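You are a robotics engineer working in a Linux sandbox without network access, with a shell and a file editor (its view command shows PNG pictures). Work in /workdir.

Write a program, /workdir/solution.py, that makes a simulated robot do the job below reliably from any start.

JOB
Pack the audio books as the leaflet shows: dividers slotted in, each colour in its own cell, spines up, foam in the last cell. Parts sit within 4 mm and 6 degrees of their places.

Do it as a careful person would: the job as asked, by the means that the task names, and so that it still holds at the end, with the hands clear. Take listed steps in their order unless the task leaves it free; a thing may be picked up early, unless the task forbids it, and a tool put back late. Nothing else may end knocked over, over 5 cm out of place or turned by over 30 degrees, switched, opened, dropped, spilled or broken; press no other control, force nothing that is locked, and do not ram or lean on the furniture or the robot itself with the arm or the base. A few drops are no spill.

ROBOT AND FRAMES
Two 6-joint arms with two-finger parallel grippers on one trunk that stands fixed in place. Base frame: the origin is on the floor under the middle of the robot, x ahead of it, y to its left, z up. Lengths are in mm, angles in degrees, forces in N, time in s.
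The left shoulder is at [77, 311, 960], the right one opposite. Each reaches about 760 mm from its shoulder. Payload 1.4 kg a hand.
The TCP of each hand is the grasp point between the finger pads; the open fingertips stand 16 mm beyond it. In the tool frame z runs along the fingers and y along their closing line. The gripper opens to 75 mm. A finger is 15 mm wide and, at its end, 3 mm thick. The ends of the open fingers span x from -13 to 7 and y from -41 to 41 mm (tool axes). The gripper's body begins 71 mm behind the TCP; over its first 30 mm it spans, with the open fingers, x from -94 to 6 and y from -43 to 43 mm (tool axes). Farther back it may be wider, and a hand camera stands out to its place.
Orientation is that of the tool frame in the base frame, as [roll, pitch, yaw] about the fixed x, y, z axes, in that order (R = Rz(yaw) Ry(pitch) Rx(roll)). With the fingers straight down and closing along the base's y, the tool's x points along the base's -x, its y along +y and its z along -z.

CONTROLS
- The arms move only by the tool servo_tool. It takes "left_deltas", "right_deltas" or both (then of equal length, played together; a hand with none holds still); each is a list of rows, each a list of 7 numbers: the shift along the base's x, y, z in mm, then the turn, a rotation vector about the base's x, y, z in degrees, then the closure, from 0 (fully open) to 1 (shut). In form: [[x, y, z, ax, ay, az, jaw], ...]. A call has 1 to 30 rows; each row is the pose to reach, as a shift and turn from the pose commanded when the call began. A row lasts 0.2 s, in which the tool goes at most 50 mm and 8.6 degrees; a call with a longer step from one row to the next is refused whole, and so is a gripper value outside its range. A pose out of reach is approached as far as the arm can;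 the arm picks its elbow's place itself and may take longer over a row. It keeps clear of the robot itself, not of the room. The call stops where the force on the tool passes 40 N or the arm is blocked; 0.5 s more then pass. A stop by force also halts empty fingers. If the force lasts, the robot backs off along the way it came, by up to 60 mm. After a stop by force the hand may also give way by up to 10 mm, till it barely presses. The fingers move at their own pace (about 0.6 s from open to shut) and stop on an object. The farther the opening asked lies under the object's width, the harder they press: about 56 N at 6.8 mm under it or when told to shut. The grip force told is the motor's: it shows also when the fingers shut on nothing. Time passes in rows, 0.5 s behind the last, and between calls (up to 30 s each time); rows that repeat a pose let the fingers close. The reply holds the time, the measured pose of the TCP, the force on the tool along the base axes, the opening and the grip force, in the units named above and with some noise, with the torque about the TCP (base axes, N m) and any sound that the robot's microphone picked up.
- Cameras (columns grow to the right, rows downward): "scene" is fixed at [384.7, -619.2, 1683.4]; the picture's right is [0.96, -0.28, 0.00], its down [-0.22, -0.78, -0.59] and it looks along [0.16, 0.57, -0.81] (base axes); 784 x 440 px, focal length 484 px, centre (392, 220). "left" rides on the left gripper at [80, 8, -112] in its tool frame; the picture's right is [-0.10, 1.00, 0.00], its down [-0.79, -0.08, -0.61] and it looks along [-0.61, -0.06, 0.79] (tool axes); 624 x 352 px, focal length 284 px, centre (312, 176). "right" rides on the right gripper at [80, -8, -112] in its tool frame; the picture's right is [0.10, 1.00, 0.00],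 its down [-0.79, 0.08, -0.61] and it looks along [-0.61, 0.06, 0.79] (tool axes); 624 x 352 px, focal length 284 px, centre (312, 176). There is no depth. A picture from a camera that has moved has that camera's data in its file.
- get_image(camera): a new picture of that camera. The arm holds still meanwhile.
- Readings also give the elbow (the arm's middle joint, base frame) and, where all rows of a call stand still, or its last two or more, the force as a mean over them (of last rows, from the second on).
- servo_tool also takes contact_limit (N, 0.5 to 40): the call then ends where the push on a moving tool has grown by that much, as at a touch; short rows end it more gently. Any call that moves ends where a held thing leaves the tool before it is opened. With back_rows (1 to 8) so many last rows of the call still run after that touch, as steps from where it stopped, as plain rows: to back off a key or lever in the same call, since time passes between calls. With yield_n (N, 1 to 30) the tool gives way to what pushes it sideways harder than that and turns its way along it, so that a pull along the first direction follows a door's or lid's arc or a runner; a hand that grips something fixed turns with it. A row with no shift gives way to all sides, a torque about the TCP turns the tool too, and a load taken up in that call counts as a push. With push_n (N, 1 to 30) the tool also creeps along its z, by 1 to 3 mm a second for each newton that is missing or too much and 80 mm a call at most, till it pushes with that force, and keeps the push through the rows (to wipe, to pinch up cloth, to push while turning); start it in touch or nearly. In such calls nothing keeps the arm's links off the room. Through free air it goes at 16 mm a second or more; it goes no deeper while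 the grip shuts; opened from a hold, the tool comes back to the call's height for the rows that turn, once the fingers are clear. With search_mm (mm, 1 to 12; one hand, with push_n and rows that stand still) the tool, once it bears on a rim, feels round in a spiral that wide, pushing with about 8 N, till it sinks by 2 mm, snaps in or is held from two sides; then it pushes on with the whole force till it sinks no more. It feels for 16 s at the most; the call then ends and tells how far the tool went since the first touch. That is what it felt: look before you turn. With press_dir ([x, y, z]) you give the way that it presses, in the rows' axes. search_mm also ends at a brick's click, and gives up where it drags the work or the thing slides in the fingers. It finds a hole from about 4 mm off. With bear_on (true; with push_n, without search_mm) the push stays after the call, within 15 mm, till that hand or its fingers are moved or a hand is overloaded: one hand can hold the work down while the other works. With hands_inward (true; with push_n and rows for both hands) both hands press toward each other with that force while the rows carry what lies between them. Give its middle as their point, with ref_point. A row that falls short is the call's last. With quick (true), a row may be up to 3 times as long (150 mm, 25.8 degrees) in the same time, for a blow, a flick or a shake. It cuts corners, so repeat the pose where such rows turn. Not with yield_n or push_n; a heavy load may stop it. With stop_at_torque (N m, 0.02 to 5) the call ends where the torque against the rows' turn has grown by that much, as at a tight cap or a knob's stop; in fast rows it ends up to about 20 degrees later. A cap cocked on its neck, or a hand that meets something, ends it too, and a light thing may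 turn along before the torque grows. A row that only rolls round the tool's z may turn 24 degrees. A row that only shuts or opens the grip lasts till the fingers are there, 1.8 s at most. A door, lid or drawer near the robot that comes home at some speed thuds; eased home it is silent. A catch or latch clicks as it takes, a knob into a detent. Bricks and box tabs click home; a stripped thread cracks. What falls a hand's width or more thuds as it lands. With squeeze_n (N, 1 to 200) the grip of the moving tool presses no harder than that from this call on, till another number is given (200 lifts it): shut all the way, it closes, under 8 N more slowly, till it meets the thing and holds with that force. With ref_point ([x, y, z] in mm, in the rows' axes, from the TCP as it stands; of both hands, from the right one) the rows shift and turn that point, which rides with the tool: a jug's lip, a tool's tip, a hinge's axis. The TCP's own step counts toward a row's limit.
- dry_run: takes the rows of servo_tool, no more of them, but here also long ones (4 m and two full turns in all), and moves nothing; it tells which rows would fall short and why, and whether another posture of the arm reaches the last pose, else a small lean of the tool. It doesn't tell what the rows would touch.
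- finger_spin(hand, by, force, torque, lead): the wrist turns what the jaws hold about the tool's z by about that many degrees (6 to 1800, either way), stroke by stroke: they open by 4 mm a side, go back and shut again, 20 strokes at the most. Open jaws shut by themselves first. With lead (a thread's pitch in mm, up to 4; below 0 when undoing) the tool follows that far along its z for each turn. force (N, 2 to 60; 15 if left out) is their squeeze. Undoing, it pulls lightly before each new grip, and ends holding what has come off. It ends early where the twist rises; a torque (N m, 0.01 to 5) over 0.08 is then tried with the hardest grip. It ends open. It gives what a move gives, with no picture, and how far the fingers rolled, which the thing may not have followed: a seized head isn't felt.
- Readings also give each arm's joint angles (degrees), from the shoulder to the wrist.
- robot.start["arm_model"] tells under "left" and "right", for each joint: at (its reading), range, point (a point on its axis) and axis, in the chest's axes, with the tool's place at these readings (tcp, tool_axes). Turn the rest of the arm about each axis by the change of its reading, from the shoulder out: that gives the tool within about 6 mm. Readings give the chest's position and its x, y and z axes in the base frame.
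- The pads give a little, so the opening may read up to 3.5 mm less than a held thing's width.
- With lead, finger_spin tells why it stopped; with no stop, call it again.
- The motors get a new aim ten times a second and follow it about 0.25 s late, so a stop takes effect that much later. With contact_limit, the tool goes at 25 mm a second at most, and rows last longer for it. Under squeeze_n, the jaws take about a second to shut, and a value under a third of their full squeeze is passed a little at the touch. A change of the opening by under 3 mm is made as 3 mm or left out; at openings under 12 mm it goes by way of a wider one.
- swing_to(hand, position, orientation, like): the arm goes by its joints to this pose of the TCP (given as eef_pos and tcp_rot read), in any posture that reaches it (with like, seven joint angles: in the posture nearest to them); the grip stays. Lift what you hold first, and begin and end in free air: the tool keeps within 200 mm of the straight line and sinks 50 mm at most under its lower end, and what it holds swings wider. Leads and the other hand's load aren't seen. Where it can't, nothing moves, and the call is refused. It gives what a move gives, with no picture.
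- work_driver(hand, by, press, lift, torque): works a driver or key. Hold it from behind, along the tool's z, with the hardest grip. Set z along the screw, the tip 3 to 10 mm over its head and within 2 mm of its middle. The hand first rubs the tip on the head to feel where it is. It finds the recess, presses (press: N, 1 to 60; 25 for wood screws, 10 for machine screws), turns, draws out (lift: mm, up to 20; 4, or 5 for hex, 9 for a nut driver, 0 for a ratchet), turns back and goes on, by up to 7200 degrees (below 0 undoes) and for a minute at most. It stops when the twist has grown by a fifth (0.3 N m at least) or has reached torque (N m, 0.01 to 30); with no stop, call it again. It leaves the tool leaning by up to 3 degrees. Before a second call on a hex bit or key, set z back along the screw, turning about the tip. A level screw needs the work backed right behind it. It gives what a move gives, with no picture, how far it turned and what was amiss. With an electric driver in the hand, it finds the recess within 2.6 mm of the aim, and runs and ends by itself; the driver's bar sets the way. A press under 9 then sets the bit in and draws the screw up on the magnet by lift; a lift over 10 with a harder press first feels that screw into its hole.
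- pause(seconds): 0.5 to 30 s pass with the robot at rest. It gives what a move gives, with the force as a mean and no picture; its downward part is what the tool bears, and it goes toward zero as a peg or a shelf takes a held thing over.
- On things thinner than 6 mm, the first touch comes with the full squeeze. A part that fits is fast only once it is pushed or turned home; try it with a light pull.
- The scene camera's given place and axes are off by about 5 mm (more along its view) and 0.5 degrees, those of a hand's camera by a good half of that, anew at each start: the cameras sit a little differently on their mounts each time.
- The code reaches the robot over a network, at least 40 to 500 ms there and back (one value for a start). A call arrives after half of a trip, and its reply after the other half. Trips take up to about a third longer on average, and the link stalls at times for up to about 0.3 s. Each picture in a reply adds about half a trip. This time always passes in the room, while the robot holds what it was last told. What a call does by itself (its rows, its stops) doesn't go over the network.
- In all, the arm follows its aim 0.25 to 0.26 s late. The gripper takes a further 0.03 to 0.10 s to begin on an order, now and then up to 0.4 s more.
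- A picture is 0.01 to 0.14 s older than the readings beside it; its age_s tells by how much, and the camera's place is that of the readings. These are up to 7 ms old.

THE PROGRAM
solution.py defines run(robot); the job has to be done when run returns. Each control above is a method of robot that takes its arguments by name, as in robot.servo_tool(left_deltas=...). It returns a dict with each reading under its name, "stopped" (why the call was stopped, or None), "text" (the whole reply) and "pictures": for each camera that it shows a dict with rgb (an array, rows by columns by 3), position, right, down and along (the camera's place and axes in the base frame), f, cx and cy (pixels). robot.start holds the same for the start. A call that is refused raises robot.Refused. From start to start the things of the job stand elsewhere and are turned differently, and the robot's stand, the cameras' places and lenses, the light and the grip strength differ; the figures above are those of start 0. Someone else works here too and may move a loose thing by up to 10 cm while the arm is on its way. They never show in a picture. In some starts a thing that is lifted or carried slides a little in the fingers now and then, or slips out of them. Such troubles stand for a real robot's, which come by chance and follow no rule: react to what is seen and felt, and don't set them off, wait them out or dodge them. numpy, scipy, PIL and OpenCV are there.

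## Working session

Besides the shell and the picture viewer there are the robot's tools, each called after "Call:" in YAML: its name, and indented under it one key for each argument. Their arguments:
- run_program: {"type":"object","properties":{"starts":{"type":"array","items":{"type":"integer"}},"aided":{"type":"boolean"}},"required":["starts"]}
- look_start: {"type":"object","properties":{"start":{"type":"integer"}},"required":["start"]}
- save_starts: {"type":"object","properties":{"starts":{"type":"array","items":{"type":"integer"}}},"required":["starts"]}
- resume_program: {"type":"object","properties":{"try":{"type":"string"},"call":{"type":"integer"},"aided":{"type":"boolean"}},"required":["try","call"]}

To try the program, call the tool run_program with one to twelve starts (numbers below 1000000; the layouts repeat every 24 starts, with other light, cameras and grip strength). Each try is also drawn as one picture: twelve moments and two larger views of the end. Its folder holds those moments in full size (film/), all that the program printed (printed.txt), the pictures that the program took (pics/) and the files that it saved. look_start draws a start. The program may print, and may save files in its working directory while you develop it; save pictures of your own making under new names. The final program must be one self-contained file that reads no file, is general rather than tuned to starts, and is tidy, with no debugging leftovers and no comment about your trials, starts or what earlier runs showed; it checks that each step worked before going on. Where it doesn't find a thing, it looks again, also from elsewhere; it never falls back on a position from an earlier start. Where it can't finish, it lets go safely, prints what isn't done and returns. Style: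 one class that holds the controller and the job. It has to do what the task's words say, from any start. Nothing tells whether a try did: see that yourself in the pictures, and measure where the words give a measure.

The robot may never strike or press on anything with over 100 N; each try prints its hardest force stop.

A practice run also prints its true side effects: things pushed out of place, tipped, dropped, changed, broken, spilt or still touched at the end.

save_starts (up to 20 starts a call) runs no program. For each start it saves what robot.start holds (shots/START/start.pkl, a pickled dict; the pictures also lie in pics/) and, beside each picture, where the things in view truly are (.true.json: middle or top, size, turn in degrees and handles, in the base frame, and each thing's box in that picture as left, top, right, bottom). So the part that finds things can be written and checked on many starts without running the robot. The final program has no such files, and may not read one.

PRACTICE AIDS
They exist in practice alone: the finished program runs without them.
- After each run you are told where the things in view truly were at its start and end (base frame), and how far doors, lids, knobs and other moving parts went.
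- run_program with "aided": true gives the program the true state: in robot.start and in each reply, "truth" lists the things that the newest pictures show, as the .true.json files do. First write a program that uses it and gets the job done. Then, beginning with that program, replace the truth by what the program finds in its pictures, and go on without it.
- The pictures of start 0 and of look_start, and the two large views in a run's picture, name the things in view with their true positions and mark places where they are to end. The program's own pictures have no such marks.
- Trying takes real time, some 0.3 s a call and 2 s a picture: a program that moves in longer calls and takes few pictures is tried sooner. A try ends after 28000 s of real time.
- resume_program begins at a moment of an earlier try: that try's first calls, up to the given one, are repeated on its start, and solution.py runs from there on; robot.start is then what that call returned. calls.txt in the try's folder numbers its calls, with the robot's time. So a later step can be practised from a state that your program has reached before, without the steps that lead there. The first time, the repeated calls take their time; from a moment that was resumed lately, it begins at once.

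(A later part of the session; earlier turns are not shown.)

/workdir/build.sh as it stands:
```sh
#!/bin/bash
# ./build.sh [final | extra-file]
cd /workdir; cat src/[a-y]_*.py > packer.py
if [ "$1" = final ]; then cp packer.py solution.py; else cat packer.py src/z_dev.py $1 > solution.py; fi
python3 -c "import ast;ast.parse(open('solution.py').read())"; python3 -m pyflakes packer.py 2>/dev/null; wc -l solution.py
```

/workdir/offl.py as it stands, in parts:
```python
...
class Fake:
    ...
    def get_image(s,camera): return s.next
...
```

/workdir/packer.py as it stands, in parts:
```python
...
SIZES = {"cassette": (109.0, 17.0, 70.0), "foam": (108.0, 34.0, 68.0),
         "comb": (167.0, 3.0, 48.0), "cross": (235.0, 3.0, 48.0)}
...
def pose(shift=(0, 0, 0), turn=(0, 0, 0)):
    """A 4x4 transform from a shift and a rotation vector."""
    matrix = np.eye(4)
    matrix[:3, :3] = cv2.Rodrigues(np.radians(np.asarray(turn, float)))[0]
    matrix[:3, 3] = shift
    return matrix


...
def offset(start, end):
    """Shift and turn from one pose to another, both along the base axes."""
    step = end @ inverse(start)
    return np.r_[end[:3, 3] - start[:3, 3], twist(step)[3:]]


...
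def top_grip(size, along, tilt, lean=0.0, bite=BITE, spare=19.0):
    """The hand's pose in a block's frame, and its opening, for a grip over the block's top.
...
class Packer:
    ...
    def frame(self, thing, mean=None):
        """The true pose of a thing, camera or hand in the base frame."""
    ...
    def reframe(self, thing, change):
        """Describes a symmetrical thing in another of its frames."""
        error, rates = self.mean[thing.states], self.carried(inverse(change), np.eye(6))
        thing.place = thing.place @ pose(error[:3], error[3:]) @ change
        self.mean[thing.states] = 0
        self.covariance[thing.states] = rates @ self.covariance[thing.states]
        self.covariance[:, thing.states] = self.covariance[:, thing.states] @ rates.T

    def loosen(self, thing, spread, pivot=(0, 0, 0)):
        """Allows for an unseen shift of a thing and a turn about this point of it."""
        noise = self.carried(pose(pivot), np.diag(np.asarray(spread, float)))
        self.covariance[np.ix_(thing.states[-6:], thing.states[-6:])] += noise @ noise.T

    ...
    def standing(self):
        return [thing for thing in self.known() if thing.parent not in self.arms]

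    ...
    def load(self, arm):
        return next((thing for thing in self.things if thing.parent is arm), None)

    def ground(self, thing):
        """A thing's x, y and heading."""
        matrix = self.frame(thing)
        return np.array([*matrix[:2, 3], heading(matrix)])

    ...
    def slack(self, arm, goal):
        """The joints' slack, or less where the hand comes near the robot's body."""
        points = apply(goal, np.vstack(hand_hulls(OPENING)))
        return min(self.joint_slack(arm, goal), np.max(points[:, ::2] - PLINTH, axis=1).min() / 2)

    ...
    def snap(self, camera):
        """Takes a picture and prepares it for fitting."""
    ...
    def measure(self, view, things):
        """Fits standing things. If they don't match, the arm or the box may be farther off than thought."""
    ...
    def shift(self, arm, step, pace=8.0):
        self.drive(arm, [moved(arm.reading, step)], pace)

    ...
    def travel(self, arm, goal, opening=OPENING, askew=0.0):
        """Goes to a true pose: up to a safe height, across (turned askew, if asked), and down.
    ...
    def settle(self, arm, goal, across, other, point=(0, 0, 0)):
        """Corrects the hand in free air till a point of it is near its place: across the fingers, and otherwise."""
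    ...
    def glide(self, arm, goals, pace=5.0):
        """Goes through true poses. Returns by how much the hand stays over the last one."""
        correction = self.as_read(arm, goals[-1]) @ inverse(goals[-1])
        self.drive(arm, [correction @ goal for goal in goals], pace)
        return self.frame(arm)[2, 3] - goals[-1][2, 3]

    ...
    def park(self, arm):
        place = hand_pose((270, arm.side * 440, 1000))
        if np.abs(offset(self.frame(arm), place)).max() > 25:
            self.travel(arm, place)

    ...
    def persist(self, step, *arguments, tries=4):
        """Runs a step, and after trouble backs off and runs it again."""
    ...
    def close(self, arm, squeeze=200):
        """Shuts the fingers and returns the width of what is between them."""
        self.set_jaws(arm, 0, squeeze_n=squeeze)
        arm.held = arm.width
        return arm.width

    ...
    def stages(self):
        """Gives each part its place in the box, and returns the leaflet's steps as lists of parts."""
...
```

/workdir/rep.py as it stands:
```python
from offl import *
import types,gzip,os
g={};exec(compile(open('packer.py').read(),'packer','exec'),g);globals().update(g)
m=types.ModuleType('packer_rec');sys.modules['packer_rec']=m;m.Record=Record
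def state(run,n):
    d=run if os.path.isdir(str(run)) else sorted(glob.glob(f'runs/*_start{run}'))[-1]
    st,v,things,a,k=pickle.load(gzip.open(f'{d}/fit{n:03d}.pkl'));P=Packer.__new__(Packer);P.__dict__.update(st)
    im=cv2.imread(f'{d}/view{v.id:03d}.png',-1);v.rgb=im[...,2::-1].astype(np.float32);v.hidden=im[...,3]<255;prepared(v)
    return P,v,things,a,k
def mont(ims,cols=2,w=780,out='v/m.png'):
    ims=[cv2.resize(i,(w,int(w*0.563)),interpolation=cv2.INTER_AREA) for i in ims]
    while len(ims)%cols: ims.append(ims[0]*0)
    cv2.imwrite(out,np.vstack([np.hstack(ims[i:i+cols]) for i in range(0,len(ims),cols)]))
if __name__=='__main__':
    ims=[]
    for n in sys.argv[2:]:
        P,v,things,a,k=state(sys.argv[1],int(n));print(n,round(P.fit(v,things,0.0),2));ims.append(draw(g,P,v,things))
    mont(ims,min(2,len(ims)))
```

```bash
cd /workdir; cat ex10.py | head -50; sed -n 245,439p src/b_core.py
```

```text
SHARE={'comb':0.4,'cross':0.5,'cassette':0.0,'foam':0}
def _main(P):
    rng=np.random.default_rng(int(abs(P.robot.start['left_eef_pos'][2])*10+abs(P.robot.start['right_eef_pos'][2])*1000))
    raw=P.robot.servo_tool;st=Record(calls=0,done=set())
    def servo_tool(**k):
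        arm=next(a for a in P.arms if a.name+'_deltas' in k);part=P.load(arm)
        if any(part is p for p in P.parts) and id(part) not in st.done and sys._getframe(4).f_code.co_name=='travel':
            rows=k[arm.name+'_deltas'];st.done.add(id(part))
            if rng.uniform()<SHARE[part.kind]:
                n=min(int(rng.integers(2,7+3*(part.kind=='cross'))),len(rows)-1);c=1-(arm.width+14+10*(part.kind=='foam'))/75
                rows=[r[:6]+[r[6] if i<n else c] for i,r in enumerate((rows+rows[-1:]*2)[:n+2])]
                rep=dict(raw(**{arm.name+'_deltas':rows}));rep['stopped']='slip';rep['text']+=' the held thing left the tool'
                print('DROP',part.name,rep[arm.name+'_eef_pos']);return rep
        return raw(**k)
    P.robot.servo_tool=servo_tool
    P.persist(P.survey);P.persist(P.read_label,tries=6)
    try:
        for parts in P.stages()[:2]: P.pack_stage(parts)
        print('dividers packed')
    except Trouble as t: print('Stopping',t)
    def arm_mask(self, view, arm, hand, angles):
        """The pixels that an arm may hide."""
        mask = np.zeros(view.rgb.shape[:2], np.uint8)
        hulls = hand_hulls(arm.width)
        if arm is view.camera.parent:
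            del hulls[3:]
        else:
            links = np.vstack([apply(inverse(hand), self.chain(arm, angles)[1][1:5]), (-44, 0, -130)])
            hulls += [36 * CUBE + point for a, b in zip(links, links[1:]) for point in np.linspace(a, b, 7)]
        to_camera = inverse(self.frame(view.camera)) @ hand
        for hull in hulls:
            points = apply(to_camera, hull)
            if points[:, 2].min() > 10:
                cv2.fillConvexPoly(mask, cv2.convexHull(project(view, points).astype(np.int32)), 1)
        return cv2.dilate(mask, np.ones((11, 11), np.uint8)) > 0

    def visible_edges(self, view, things, mean, alone=False):
        """Points on those edges of the things that the camera should see."""
        solids = {thing: (self.relative(thing, view.camera, mean), thing.shape)
                  for thing in things + ([] if alone else self.known())}
        columns = []
        for index, thing in enumerate(things):
            matrix = solids[thing][0]
            spacing = np.clip(4 * np.linalg.norm(matrix[:3, 3]) / view.focal, 2, 8)
            edges = edge_points(thing.shape, spacing)
            facing = ((apply(inverse(matrix), (0, 0, 0)) - edges.point) * edges.normals > 0).any(1)
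            rough = (edges.point[:, 2] < 0.5) & (thing.parent is None)
            columns.append(np.c_[edges.point, edges.along, apply(matrix, edges.point),
                                 edges.along @ matrix[:3, :3].T, edges.edge + 1000 * index, rough][facing])
        rows = np.vstack(columns)
        pixels = project(view, rows[:, 6:9])
        tangents = project(view, rows[:, 6:9] + 0.1 * rows[:, 9:12]) - pixels
        lengths = np.linalg.norm(tangents, axis=1)
        keep = ((rows[:, 8] > 25) & (lengths * rows[:, 8] > 0.025 * view.focal)
                & (pixels > 3).all(1) & (pixels < np.array(view.hidden.shape[::-1]) - 4).all(1))
        if not alone:
            keep &= ~look_up(view.hidden[None], pixels)
        rows, pixels, normals = rows[keep], pixels[keep], tangents[keep] / lengths[keep, None] @ [[0, 1], [-1, 0]]
        hits = [cast(np.zeros(3), np.c_[(pixels + k * normals - view.centre) / view.focal, np.ones(len(rows))],
                     list(solids.values())) for k in (-0.02, 0.02)]
        on = [(np.abs(depth - rows[:, 8]) < 0.5) & (solid == rows[:, 12] // 1000) for depth, solid, _ in hits]
        keep = ((on[0] | on[1]) & (np.minimum(hits[0][0], hits[1][0]) > rows[:, 8] - 0.5)
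                & ~(on[0] & on[1] & (hits[0][2] == hits[1][2])))
        rows, crease = rows[keep], (on[0] & on[1])[keep]
        _, edge, counts = np.unique(rows[:, 12], return_inverse=True, return_counts=True)
        return Record(point=rows[:, :3], along=rows[:, 3:6], owner=(rows[:, 12] // 1000).astype(int),
                      count=counts[edge], rough=rows[:, 13] > 0, crease=crease,
                      weight=np.where(crease, 0.4, 0.7) / np.sqrt(counts[edge] + 4))

    def edge_geometry(self, view, things, edges, mean):
        """Pixels and normals of edge points, and how they move with their thing."""
        matrices = np.array([self.relative(thing, view.camera, mean) for thing in things])[edges.owner]
        turns = matrices[:, :3, :3]
        points = np.einsum("nij,nj->ni", turns, edges.point) + matrices[:, :3, 3]
        depth = np.maximum(points[:, 2], 10)[:, None, None]
        rates = view.focal / depth * (turns[:, :2] - points[:, :2, None] / depth * turns[:, 2:])
        tangents = np.einsum("nij,nj->ni", rates, edges.along)
        normals = tangents / np.linalg.norm(tangents, axis=1)[:, None] @ [[0, 1], [-1, 0]]
        rates = np.concatenate([rates, np.radians(np.cross(edges.point[:, None], rates))], axis=2)
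        return project(view, points), normals, rates, view.focal / depth[:, 0, 0]

    def fit(self, view, things, least=MATCH):
        """Fits the things' edges to a picture and learns from it if enough of them match.

        Returns the share that matches; it is not a number if the things are out of sight.
        """
        for thing in things:
            thing.match = np.nan
        edges = self.visible_edges(view, things, self.mean)
        if len(edges.point) < 20:
            return np.nan
        values, vectors = np.linalg.eigh(self.covariance)
        root, known = vectors * np.sqrt(np.maximum(values, 0)), {}
        motions = np.vstack([self.relative_sensitivity(thing, view.camera, known) for thing in things]) @ root
        basis = np.linalg.svd(motions, full_matrices=False)[2].T
        problem = Record(view=view, things=things, root=root @ basis,
                         motions=(motions @ basis).reshape(len(things), 6, -1))
        results = [self.refine(problem, guess) for guess in self.guesses(problem, edges)]
        result = max(results, key=lambda result: result.score)
        if result.match >= least:
            shrink = np.eye(len(result.guess)) - np.linalg.inv(result.information)
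            self.mean = self.mean + problem.root @ result.guess
            self.covariance = self.covariance - problem.root @ shrink @ problem.root.T
        for thing, match in zip(things, result.matches):
            thing.match = match
        return result.match

    def fit_loosely(self, view, things, doubts):
        """Fits with more room for some things, given as the arguments of loosen. The room goes if it fails."""
        covariance = self.covariance.copy()
        for doubt in doubts:
            self.loosen(*doubt)
        match = self.fit(view, things, MATCH + 0.04)
        if not match >= MATCH + 0.04:
            self.covariance = covariance
        return match

    def measure(self, view, things):
        """Fits standing things. If they don't match, the arm or the box may be farther off than thought."""
        match = self.fit(view, things)
        if match < MATCH:
            doubts = [(self.box, STANDING * 6)]
            if view.camera.parent:
                doubts.append((view.camera.parent, (4, 4, 4, 1.2, 1.2, 1.2)))
            self.fit_loosely(view, self.standing(), doubts)
            match = self.fit(view, things, least=np.inf)
        return match

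    def guesses(self, problem, edges):
        """The few best starting points for a fit, out of many drawn from what is known so far."""
        view = problem.view
        pixels, normals, rates, _ = self.edge_geometry(view, problem.things, edges, self.mean)
        chosen = self.random.permutation(len(pixels))[:350]
        rates = rates[chosen] @ problem.motions[edges.owner[chosen]]
        pixels, normals = pixels[chosen].astype(np.float32), normals[chosen]
        weights = (edges.weight[chosen] * len(edges.weight) / len(chosen)).astype(np.float32)
        across = np.einsum("ni,nij->nj", normals, rates) / np.sqrt(len(chosen))
        _, spread, axes = np.linalg.svd(across, full_matrices=False)
        used = np.clip(np.sum(spread > 0.3), 1, 8)
        spread, axes, layers = spread[:used], axes[:used], direction_layer(normals)
        rates = (rates @ axes.T).reshape(-1, used).T.astype(np.float32)

        def score(maps, draws):
            shifted = (pixels + (part.astype(np.float32) @ rates).reshape(len(part), -1, 2)
                       for part in np.array_split(draws, len(draws) // 500 + 1))
            return (np.concatenate([look_up(maps, part, layers) @ weights for part in shifted])
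                    - 0.3 * np.sum(draws ** 2, axis=1))

        count = int(np.clip(30 * np.prod(1 + spread / 1.5), 300, 16000))
        draws = np.vstack([np.zeros(used), 1.3 * self.random.normal(size=(count, used))])
        draws = draws[np.argsort(-score(view.coarse, draws))[:40 if count > 2000 else 12]]
        for maps, step in zip([view.coarse] * 4 + [view.fine] * 5, (2, 1.5, 1.5, 1, 1, 1, 0.7, 0.5, 0.4)):
            noise = self.random.normal(size=(len(draws), 24, used)) * np.minimum(0.7 * step / spread, 0.5)
            noise[:, 0] = 0
            trials = draws[:, None] + noise
            scores = score(maps, trials.reshape(-1, used)).reshape(len(draws), -1)
            draws = trials[np.arange(len(draws)), scores.argmax(1)]
        best = []
        for draw in draws[np.argsort(-scores.max(1))]:
            if all(np.linalg.norm((draw - other) * spread) > 1.5 for other in best):
                best.append(draw)
        return [draw @ axes for draw in best[:3]]

    def refine(self, problem, guess):
        """Robust least squares on the distances between the model's edges and the picture's."""
        view, things = problem.view, problem.things
        for round_, reach in enumerate((2.5, 2.0, 1.5, 1.2)):
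            mean = self.mean + problem.root @ guess
            if round_ == 0:
                edges = self.visible_edges(view, things, mean)
                if len(edges.point) < 20:
                    return Record(score=-np.inf, match=0.0, matches=[0.0] * len(things))
            pixels, normals, rates, scale = self.edge_geometry(view, things, edges, mean)
            gaps, clarity = nearest_edges(view.features, pixels, normals, reach)
            rates = np.einsum("ni,nij->nj", np.einsum("ni,nij->nj", normals, rates), problem.motions[edges.owner])
            bias = (0.15 if view.camera.parent else 0.5) ** 2 + (np.where(edges.rough, 1.5, 0.15) * scale) ** 2
            trust = clarity / (0.3 ** 2 + 0.5 * edges.count * bias)
            step = np.zeros_like(guess)
            for _ in range(4):
                weights = trust / (1 + ((gaps - rates @ step) / (0.6 * reach)) ** 2) ** 2
                information = rates.T @ (rates * weights[:, None]) + np.eye(len(guess))
                step = np.linalg.solve(information, rates.T @ (weights * gaps) - guess)
            guess, gaps = guess + step, gaps - rates @ step
        agreement = clarity * np.exp(-0.5 * (gaps / 0.6) ** 2)
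        counted = edges.weight * ~edges.rough
        sums, totals = (np.bincount(edges.owner, terms, len(things)) for terms in (agreement * counted, counted))
        return Record(guess=guess, information=information,
                      score=sums.sum() - 0.3 * guess @ guess, match=sums.sum() / max(totals.sum(), 1e-6),
                      matches=np.where(totals > 1, sums / np.maximum(totals, 1), np.nan))

    def sweep(self, view, thing, xs, ys, yaws, tint=None):
        """Scores of a thing standing at each of a grid of places: by edges, and by its colour."""
        grid = np.array([(x, y, 0) for x in xs for y in ys], float)
        middle, scores = grid.mean(0), []
        to_camera = inverse(self.frame(view.camera))
        shifts = ((grid - middle) @ to_camera[:3, :3].T).astype(np.float32)[:, None]
        low, high = corners(thing.shape)[[0, -1]]
        inside = low + (high - low) * self.random.uniform(0.05, 0.95, (60, 3))
        kept = thing.parent, thing.place
        for yaw in yaws:
            thing.parent, thing.place = None, pose(middle + (0, 0, TABLE), (0, 0, yaw))
            edges = self.visible_edges(view, [thing], self.mean, alone=True)
            normals = self.edge_geometry(view, [thing], edges, self.mean)[1]
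            chosen = self.random.permutation(len(normals))[:160]
            matrix = self.relative(thing, view.camera)
            pixels = project(view, apply(matrix, edges.point[chosen]).astype(np.float32) + shifts)
            weights = np.where(edges.crease[chosen], 0.5, 1)
            score = look_up(view.coarse, pixels, direction_layer(normals[chosen])) @ weights / weights.sum()
            if tint is not None:
                score += look_up(tint[None], project(view, apply(matrix, inside) + shifts)).mean(1)
            scores.append(score)
        thing.parent, thing.place = kept
        places = [(*point[:2], yaw) for yaw in yaws for point in grid]
        return np.array(places), np.concatenate(scores)
```

```bash
cd /workdir; cat src/g_put.py; python3 - <<'E'
from rep import *
for n in range(2,7):
    st,v,part,c,truth=pickle.load(gzip.open(f'runs/034_start247/search{n:02d}.pkl'))
    print(n,[t for t in truth if 'foam' in str(t)])
E
```

```text
    # ------------------------------------------------------------ putting parts in

    def goal(self, part, arm=None):
        """A part's place in the box. The comb's x axis points away from the hand that packs it."""
        turn = -90 * (arm or self.arms[0]).side if part.kind == "comb" else 0
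        return pose((*part.spot, FLOOR), (0, 0, turn))

    def way_in(self, part, arm):
        """The poses in the box that a part goes through.

        It comes slanting, so that its near lower corner enters first. Then that corner is
        drawn against the near side and the part is levelled, which brings the far corner in.
        """
        half, rim, tall = SIZES[part.kind][0] / 2, RIM - FLOOR, SIZES["cassette"][2]
        upper, lower = part.lanes

        def at(inward, aside, height, slant):
            return self.goal(part, arm) @ pose((inward - half, aside, height), (0, -slant, 0)) @ pose((half, 0, 0))

        if part.kind in DIVIDERS:
            slant = np.degrees(9 / half)
            return Record(over=at(1, 0, rim + 30, slant), aim=at(1, 0, rim + 4, slant), across=0.5,
                          corner=[at(1, 0, rim - 9, slant)],
                          level=[at(-1.5, 0, rim - 9, slant), at(-1.5, 0, rim - 13, 0)])
        return Record(over=at(5, upper, tall + 34, 8), aim=at(5, upper, tall + 5, 8), across=1.0,
                      corner=[at(5, upper, tall - 5, 8), at(5, lower, rim + 6, 8), at(5, lower, rim - 12, 8)],
                      level=[at(-4, lower, rim - 12, 8), at(-4, lower, rim - 24, 0)])

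    def hand_for(self, part, place):
        """The hand's pose that brings the part it holds to this place in the box."""
        return self.frame(self.box) @ place @ self.relative(part.parent, part)

    def depths(self, part):
        """How far the near and the far end of a part's lower edge are below the box's rim."""
        half = SIZES[part.kind][0] / 2
        return RIM - apply(self.relative(part, self.box), [(-half, 0, 0), (half, 0, 0)])[:, 2]

    def views_of_box(self, arm):
        """Measures the box from the side and with the working hand's camera, and returns both views."""
        self.loosen(self.box, STANDING * 0.5)
        side, own = self.snap(self.other(arm).camera), self.snap(arm.camera)
        self.check(side, self.box)
        self.fit(own, self.family(self.box))
        return side, own

    def watch(self, part, slide=2.0):
        """Measures the box and the part in the hand, with the hand's own camera and from the side."""
        for view in self.views_of_box(part.parent)[::-1]:
            self.measure_load(part, view, slide)
            slide = 0

    def measure_load(self, part, view, slide=1.0):
        """Fits a held part, which may have slid between the fingers by about this much."""
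        hand = self.relative(part.parent, part)
        across = np.abs(hand[:3, 1])
        play = np.r_[1.02 - across, 0.03 + 0.8 * across]
        self.loosen(part, slide * play, hand[:3, 3])
        match = self.fit(view, [part])
        return match if match >= MATCH else self.fit_loosely(view, [part], [(part, 8 * play, hand[:3, 3])])

    def put_in(self, part):
        arm, divider = part.parent, part.kind in DIVIDERS
        way = self.way_in(part, arm)

        def follow(places, pace=4.0):
            self.glide(arm, [self.hand_for(part, place) for place in places], pace)

        def corner():
            return apply(self.relative(part, arm), (-SIZES[part.kind][0] / 2, 0, 0))

        self.stand_by(self.other(arm), part)
        # A cross divider passes the cassettes askew, as it would be out of reach if it fell between their rows.
        passing = part.kind == "cross" and abs(self.relative(arm, self.box)[1, 3]) > 200
        self.travel(arm, self.hand_for(part, way.over), askew=-25 * arm.side * passing)
        self.stand_by(self.other(arm), part)
        self.watch(part)
        if not self.well_held(part):
            raise Trouble(f"the {part.name} has slid between the fingers")
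        self.settle(arm, self.hand_for(part, way.aim), way.across, 1.5, corner())
        follow(way.corner)
        if self.depths(part)[0] < 4.5:
            self.wiggle(arm, corner(), 3, 0, 7)
        self.watch(part, slide=1.0)
        if self.depths(part)[0] < 4:
            raise Trouble(f"the {part.name} caught on the rim")
        follow(way.level, pace=3)
        self.watch(part, slide=1.0)
        if divider and self.depths(part).min() < 6:
            self.wiggle(arm, corner(), 1, 1.2, 6)
            self.watch(part, slide=1.0)
        if self.depths(part).min() < (5 if divider else 14):
            raise Trouble(f"the far end of the {part.name} doesn't go in")
        self.lower(part)

    def lower(self, part):
        """Lowers a part as far as the fingers have room, and works it free where it catches."""
        arm, place = part.parent, self.goal(part, part.parent) @ pose((0, 0, 1))
        tips = apply(place @ self.relative(arm, part), hand_hulls(0)[0])[:, 2].min()
        if part.kind not in DIVIDERS:
            level = RIM if abs(part.lanes[1]) > 3 else FLOOR + SIZES["cassette"][2]
            place = moved(place, (0, 0, max(level + 3 - tips, 0)))
        for _ in range(3):
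            if self.glide(arm, [self.hand_for(part, place)]) < 4:
                break
            self.wiggle(arm, np.zeros(3), 2.5, 0.5, 6)
        self.watch(part, slide=1.0)
        if RIM - place[2, 3] - self.depths(part).min() > 14:
            raise Trouble(f"the {part.name} doesn't go down")

    def let_go(self, part):
        arm = part.parent
        self.reset(part, self.box, self.goal(part, arm), np.zeros(6))
        self.set_jaws(arm, SIZES[part.kind][1] + 13)
        self.rise(arm, 60)
        self.inspect(part, arm)

    def inspect(self, part, arm):
        """Measures how a part sits in the box. One whose end rests on the rim is lost."""
        goal, half = self.goal(part, arm), SIZES[part.kind][0] / 2
        self.reset(part, self.box, goal, (1, 1, 2.5, 1.5, 1.5, 0.4))
        side, own = self.views_of_box(arm)
        seated = [self.fit(view, [part], least=np.inf) for view in (side, own)]
        kept, tilted = (self.mean.copy(), self.covariance.copy()), []
        for end in (-1, 1):
            turn = (0, end * np.degrees(np.arcsin((RIM - FLOOR) / 2 / half)), 0)
            self.reset(part, self.box, goal @ pose((end * half, 0, 0), turn) @ pose((-end * half, 0, 0)),
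                       (4, 1, 3, 1.5, 3, 0.4))
            tilted.append(self.fit(side, [part], least=np.inf))
        part.place, (self.mean, self.covariance), part.match = goal, kept, np.fmax(*seated)
        if not part.match > 0.3 or np.fmax(*tilted) > max(seated[0], 0.35) + 0.12:
            self.lose(part)

    def sits(self, part):
        """Whether a part is in its place, whichever of its ends points where. A cassette may be on either side."""
        if part.lost or part.spot is None or part.parent in self.arms:
            return False
        place, middle = self.relative(part, self.box), (0, 0, SIZES[part.kind][2] / 2)
        miss = np.abs(apply(place, middle) - middle - (*part.cell, FLOOR)) - (0, 9.4 * (part.kind == "cassette"), 0)
        turn = (inverse(self.goal(part)) @ place)[:3, :3]
        return min(abs(turn[0, 0]), turn[2, 2]) > np.cos(np.radians(7)) and np.all(np.abs(miss) < (4, 3.8, 5.5))

    def press(self, part, arm):
        """Pushes on the top of a part with the shut fingers."""
        for along, tilt in SPOTS[part.kind]:
            top = hand_pose((along / 2, 0, SIZES[part.kind][2] + finger_drop(tilt)), 0, tilt)
            hand = self.frame(self.box) @ self.goal(part, arm) @ top
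            if self.reaches(arm, moved(hand, (0, 0, 45))):
                break
        self.travel(arm, moved(hand, (0, 0, 45)), 4)
        self.settle(arm, moved(hand, (0, 0, 28)), 1.5, 3)
        self.glide(arm, [moved(hand, (0, 0, -8))], pace=3)
        self.rise(arm, 60)
        self.inspect(part, arm)

2 []
3 []
4 []
5 []
6 []
```

```bash
cd /workdir; python3 - <<'E'
from rep import *
st,v,part,c,truth=pickle.load(gzip.open(f'runs/034_start247/search03.pkl'))
print(type(truth),str(truth)[:900])
E
cat ex9.py | head -30; sed -n 1,60p src/c_tsearch.py | head -5; grep -n "def " src/c_survey.py src/c_tsearch.py src/e_box.py
```

```text
<class 'list'> [{'name': 'cassette box', 'centre': [454.0, 21.0, 768.0], 'size': [181.0, 250.0, 57.0], 'yaw': -89.0, 'tilt': 0, 'foot_top_z': [740.0, 797.0]}, {'name': 'comb divider', 'centre': [455.0, 21.0, 773.0], 'size': [167.0, 3.0, 48.0], 'yaw': -89.0, 'tilt': 0, 'foot_top_z': [749.0, 797.0]}, {'name': 'cross divider', 'centre': [453.0, 62.0, 773.0], 'size': [235.0, 3.0, 48.0], 'yaw': 1.0, 'tilt': 0, 'foot_top_z': [749.0, 797.0]}, {'name': 'cross divider', 'centre': [455.0, 20.0, 773.0], 'size': [235.0, 3.0, 48.0], 'yaw': 1.0, 'tilt': 0, 'foot_top_z': [749.0, 797.0]}, {'name': 'cross divider', 'centre': [456.0, -21.0, 773.0], 'size': [235.0, 3.0, 48.0], 'yaw': 1.0, 'tilt': 0, 'foot_top_z': [749.0, 797.0]}, {'name': 'boxed cassette', 'centre': [510.0, 92.0, 784.0], 'size': [17.0, 109.0, 70.0], 'yaw': -89.0, 'tilt': 0, 'foot_top_z': [749.0, 819.0]}, {'name': 'boxed cassette', 'centre': [511.0, 75.0,
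import re
def _main(P):
    out=[]
    for arm in P.arms:
        P.park(P.other(arm));P.travel(arm,hand_pose((400,arm.side*200,950),0,10))
        for y in (-150,0,150,300,450):
          for z in (760,800,840,900,980):
            for az,tilt in ((0,0),(0,20),(0,42),(-45,25),(-90,20),(45,25),(-150,15)):
                if arm.side<0 and (y not in(0,300) or z not in (800,900)): continue
                goals=[hand_pose((x,arm.side*y,z),arm.side*az,tilt) for x in range(420,130,-10)]
                t=P.robot.dry_run(**P.deltas(arm,goals))['text']
                out.append((arm.name,y,z,az,tilt,goals,t))
    pickle.dump((out,[{k:v for k,v in a.__dict__.items() if k!='camera'} for a in P.arms]),open('body.pkl','wb'))

    # ------------------------------------------------------------ searching for a part that has fallen or was moved

    def search(self, part):
        """Looks for a part around its last place, then all over the table, and at last for a half hidden one."""
src/c_survey.py:3:    def overview(self):
src/c_survey.py:27:    def tint(view, kind):
src/c_survey.py:35:    def best_place(self, view, thing, xs, ys, yaws, tint=None, free=None):
src/c_survey.py:43:    def find_rack(self, view, arm):
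src/c_survey.py:59:    def add_part(self, kind, parent, position, spread):
src/c_survey.py:66:    def find_box(self, view):
src/c_survey.py:73:    def check(self, view, holder):
src/c_survey.py:79:    def find_again(self, holder):
src/c_survey.py:103:    def find_holders(self):
src/c_survey.py:108:    def holder_under(self, place):
src/c_survey.py:113:    def find_foam(self, view):
src/c_survey.py:115:        def free(places):
src/c_survey.py:127:    def note_colours(self, view):
src/c_survey.py:141:    def sort_colours(self):
src/c_survey.py:154:    def comb_evidence(self, view, part):
src/c_survey.py:162:    def survey(self):
src/c_tsearch.py:4:    def search(self, part):
src/c_tsearch.py:17:    def search_views(self, part, centre):
src/c_tsearch.py:34:    def add_evidence(self, view, part):
src/c_tsearch.py:53:    def relief(self, centre):
src/c_tsearch.py:66:    def gaps_below(relief, size, places):
src/c_tsearch.py:73:    def pose_scores(self, views, size, places, fine=False):
src/c_tsearch.py:96:    def drawn_poses(self, relief, size, centre, yaw, spread, count=4000):
src/c_tsearch.py:98:        def mixed(shares, *choices):
src/c_tsearch.py:110:    def likeliest_pose(self, views, size, centre, yaw, spread):
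src/c_tsearch.py:127:    def locate(self, part, views, centre, yaw, spread):
src/c_tsearch.py:142:    def marks_seen(self, part, views, place):
src/e_box.py:3:    def work_place(self):
src/e_box.py:9:    def box_route(self, goal):
src/e_box.py:32:    def wall_grip(self, poses):
src/e_box.py:54:    def bring_box(self, leeway):
src/e_box.py:71:    def slide_box(self, arm, grip, poses):
src/e_box.py:90:    def read_label(self):
```

```bash
cd /workdir; cat > ex11.py <<'E'
def _main(P):
    rng=np.random.default_rng(int(abs(P.robot.start['left_eef_pos'][2])*10+abs(P.robot.start['right_eef_pos'][2])*1000))
    def tr(tag):
        P.robot.get_image(camera=arm.name)
        t=[t for t in P.robot.truth if 'foam' in t['name']]
        print('T',tag,t and (t[0]['centre'],t[0]['yaw'],t[0]['tilt']),'w',arm.width,'hand',P.frame(arm)[:3,3],'j',arm.angles)
    P.persist(P.survey);P.stages.__func__
    part=P.foam;arm=P.arms[0];size=SIZES['foam']
    lean,bite=[(38,18),(44,14),(44,18),(50,10)][rng.integers(4)];squeeze=[8,12,25][rng.integers(3)]
    best=None
    for turn in (0,180):
        for sg in (1,-1):
            hand,op=top_grip(size,0,5,sg*lean,bite,19)
            s=P.slack(arm,P.frame(part)@pose(turn=(0,0,turn))@hand)
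            print('slack',turn,sg,s)
            if best is None or s>best[0]: best=s,turn,sg*lean,hand,op
    _,turn,lean,hand,op=best;P.reframe(part,pose(turn=(0,0,turn)))
    print('EXP',lean,bite,squeeze,P.ground(part))
    sl=np.radians(lean*0.6)
    over=lambda d:P.frame(part)@pose(d*np.array([0,-np.sin(sl),np.cos(sl)]))@hand
    P.park(P.arms[1]);P.travel(arm,over(55),op);P.loosen(part,(2,2,1,1,.5,1));v=P.snap(arm.camera);P.measure(v,P.standing());print(part.match,P.ground(part));tr('over')
    P.settle(arm,over(25),1.8,3);tr('lined');P.glide(arm,[over(0)]);print('miss',offset(over(0),P.frame(arm)));tr('down')
    P.close(arm,squeeze);tr('closed')
    P.shift(arm,(-20,0,20),pace=6);tr('up20');P.shift(arm,(-40,0,60),pace=12);tr('up80')
    P.close(arm,25);tr('25N');P.close(arm,200);tr('200N');P.close(arm,12);tr('12N')
E
./build.sh ex11.py
```

```text
2262 solution.py
```

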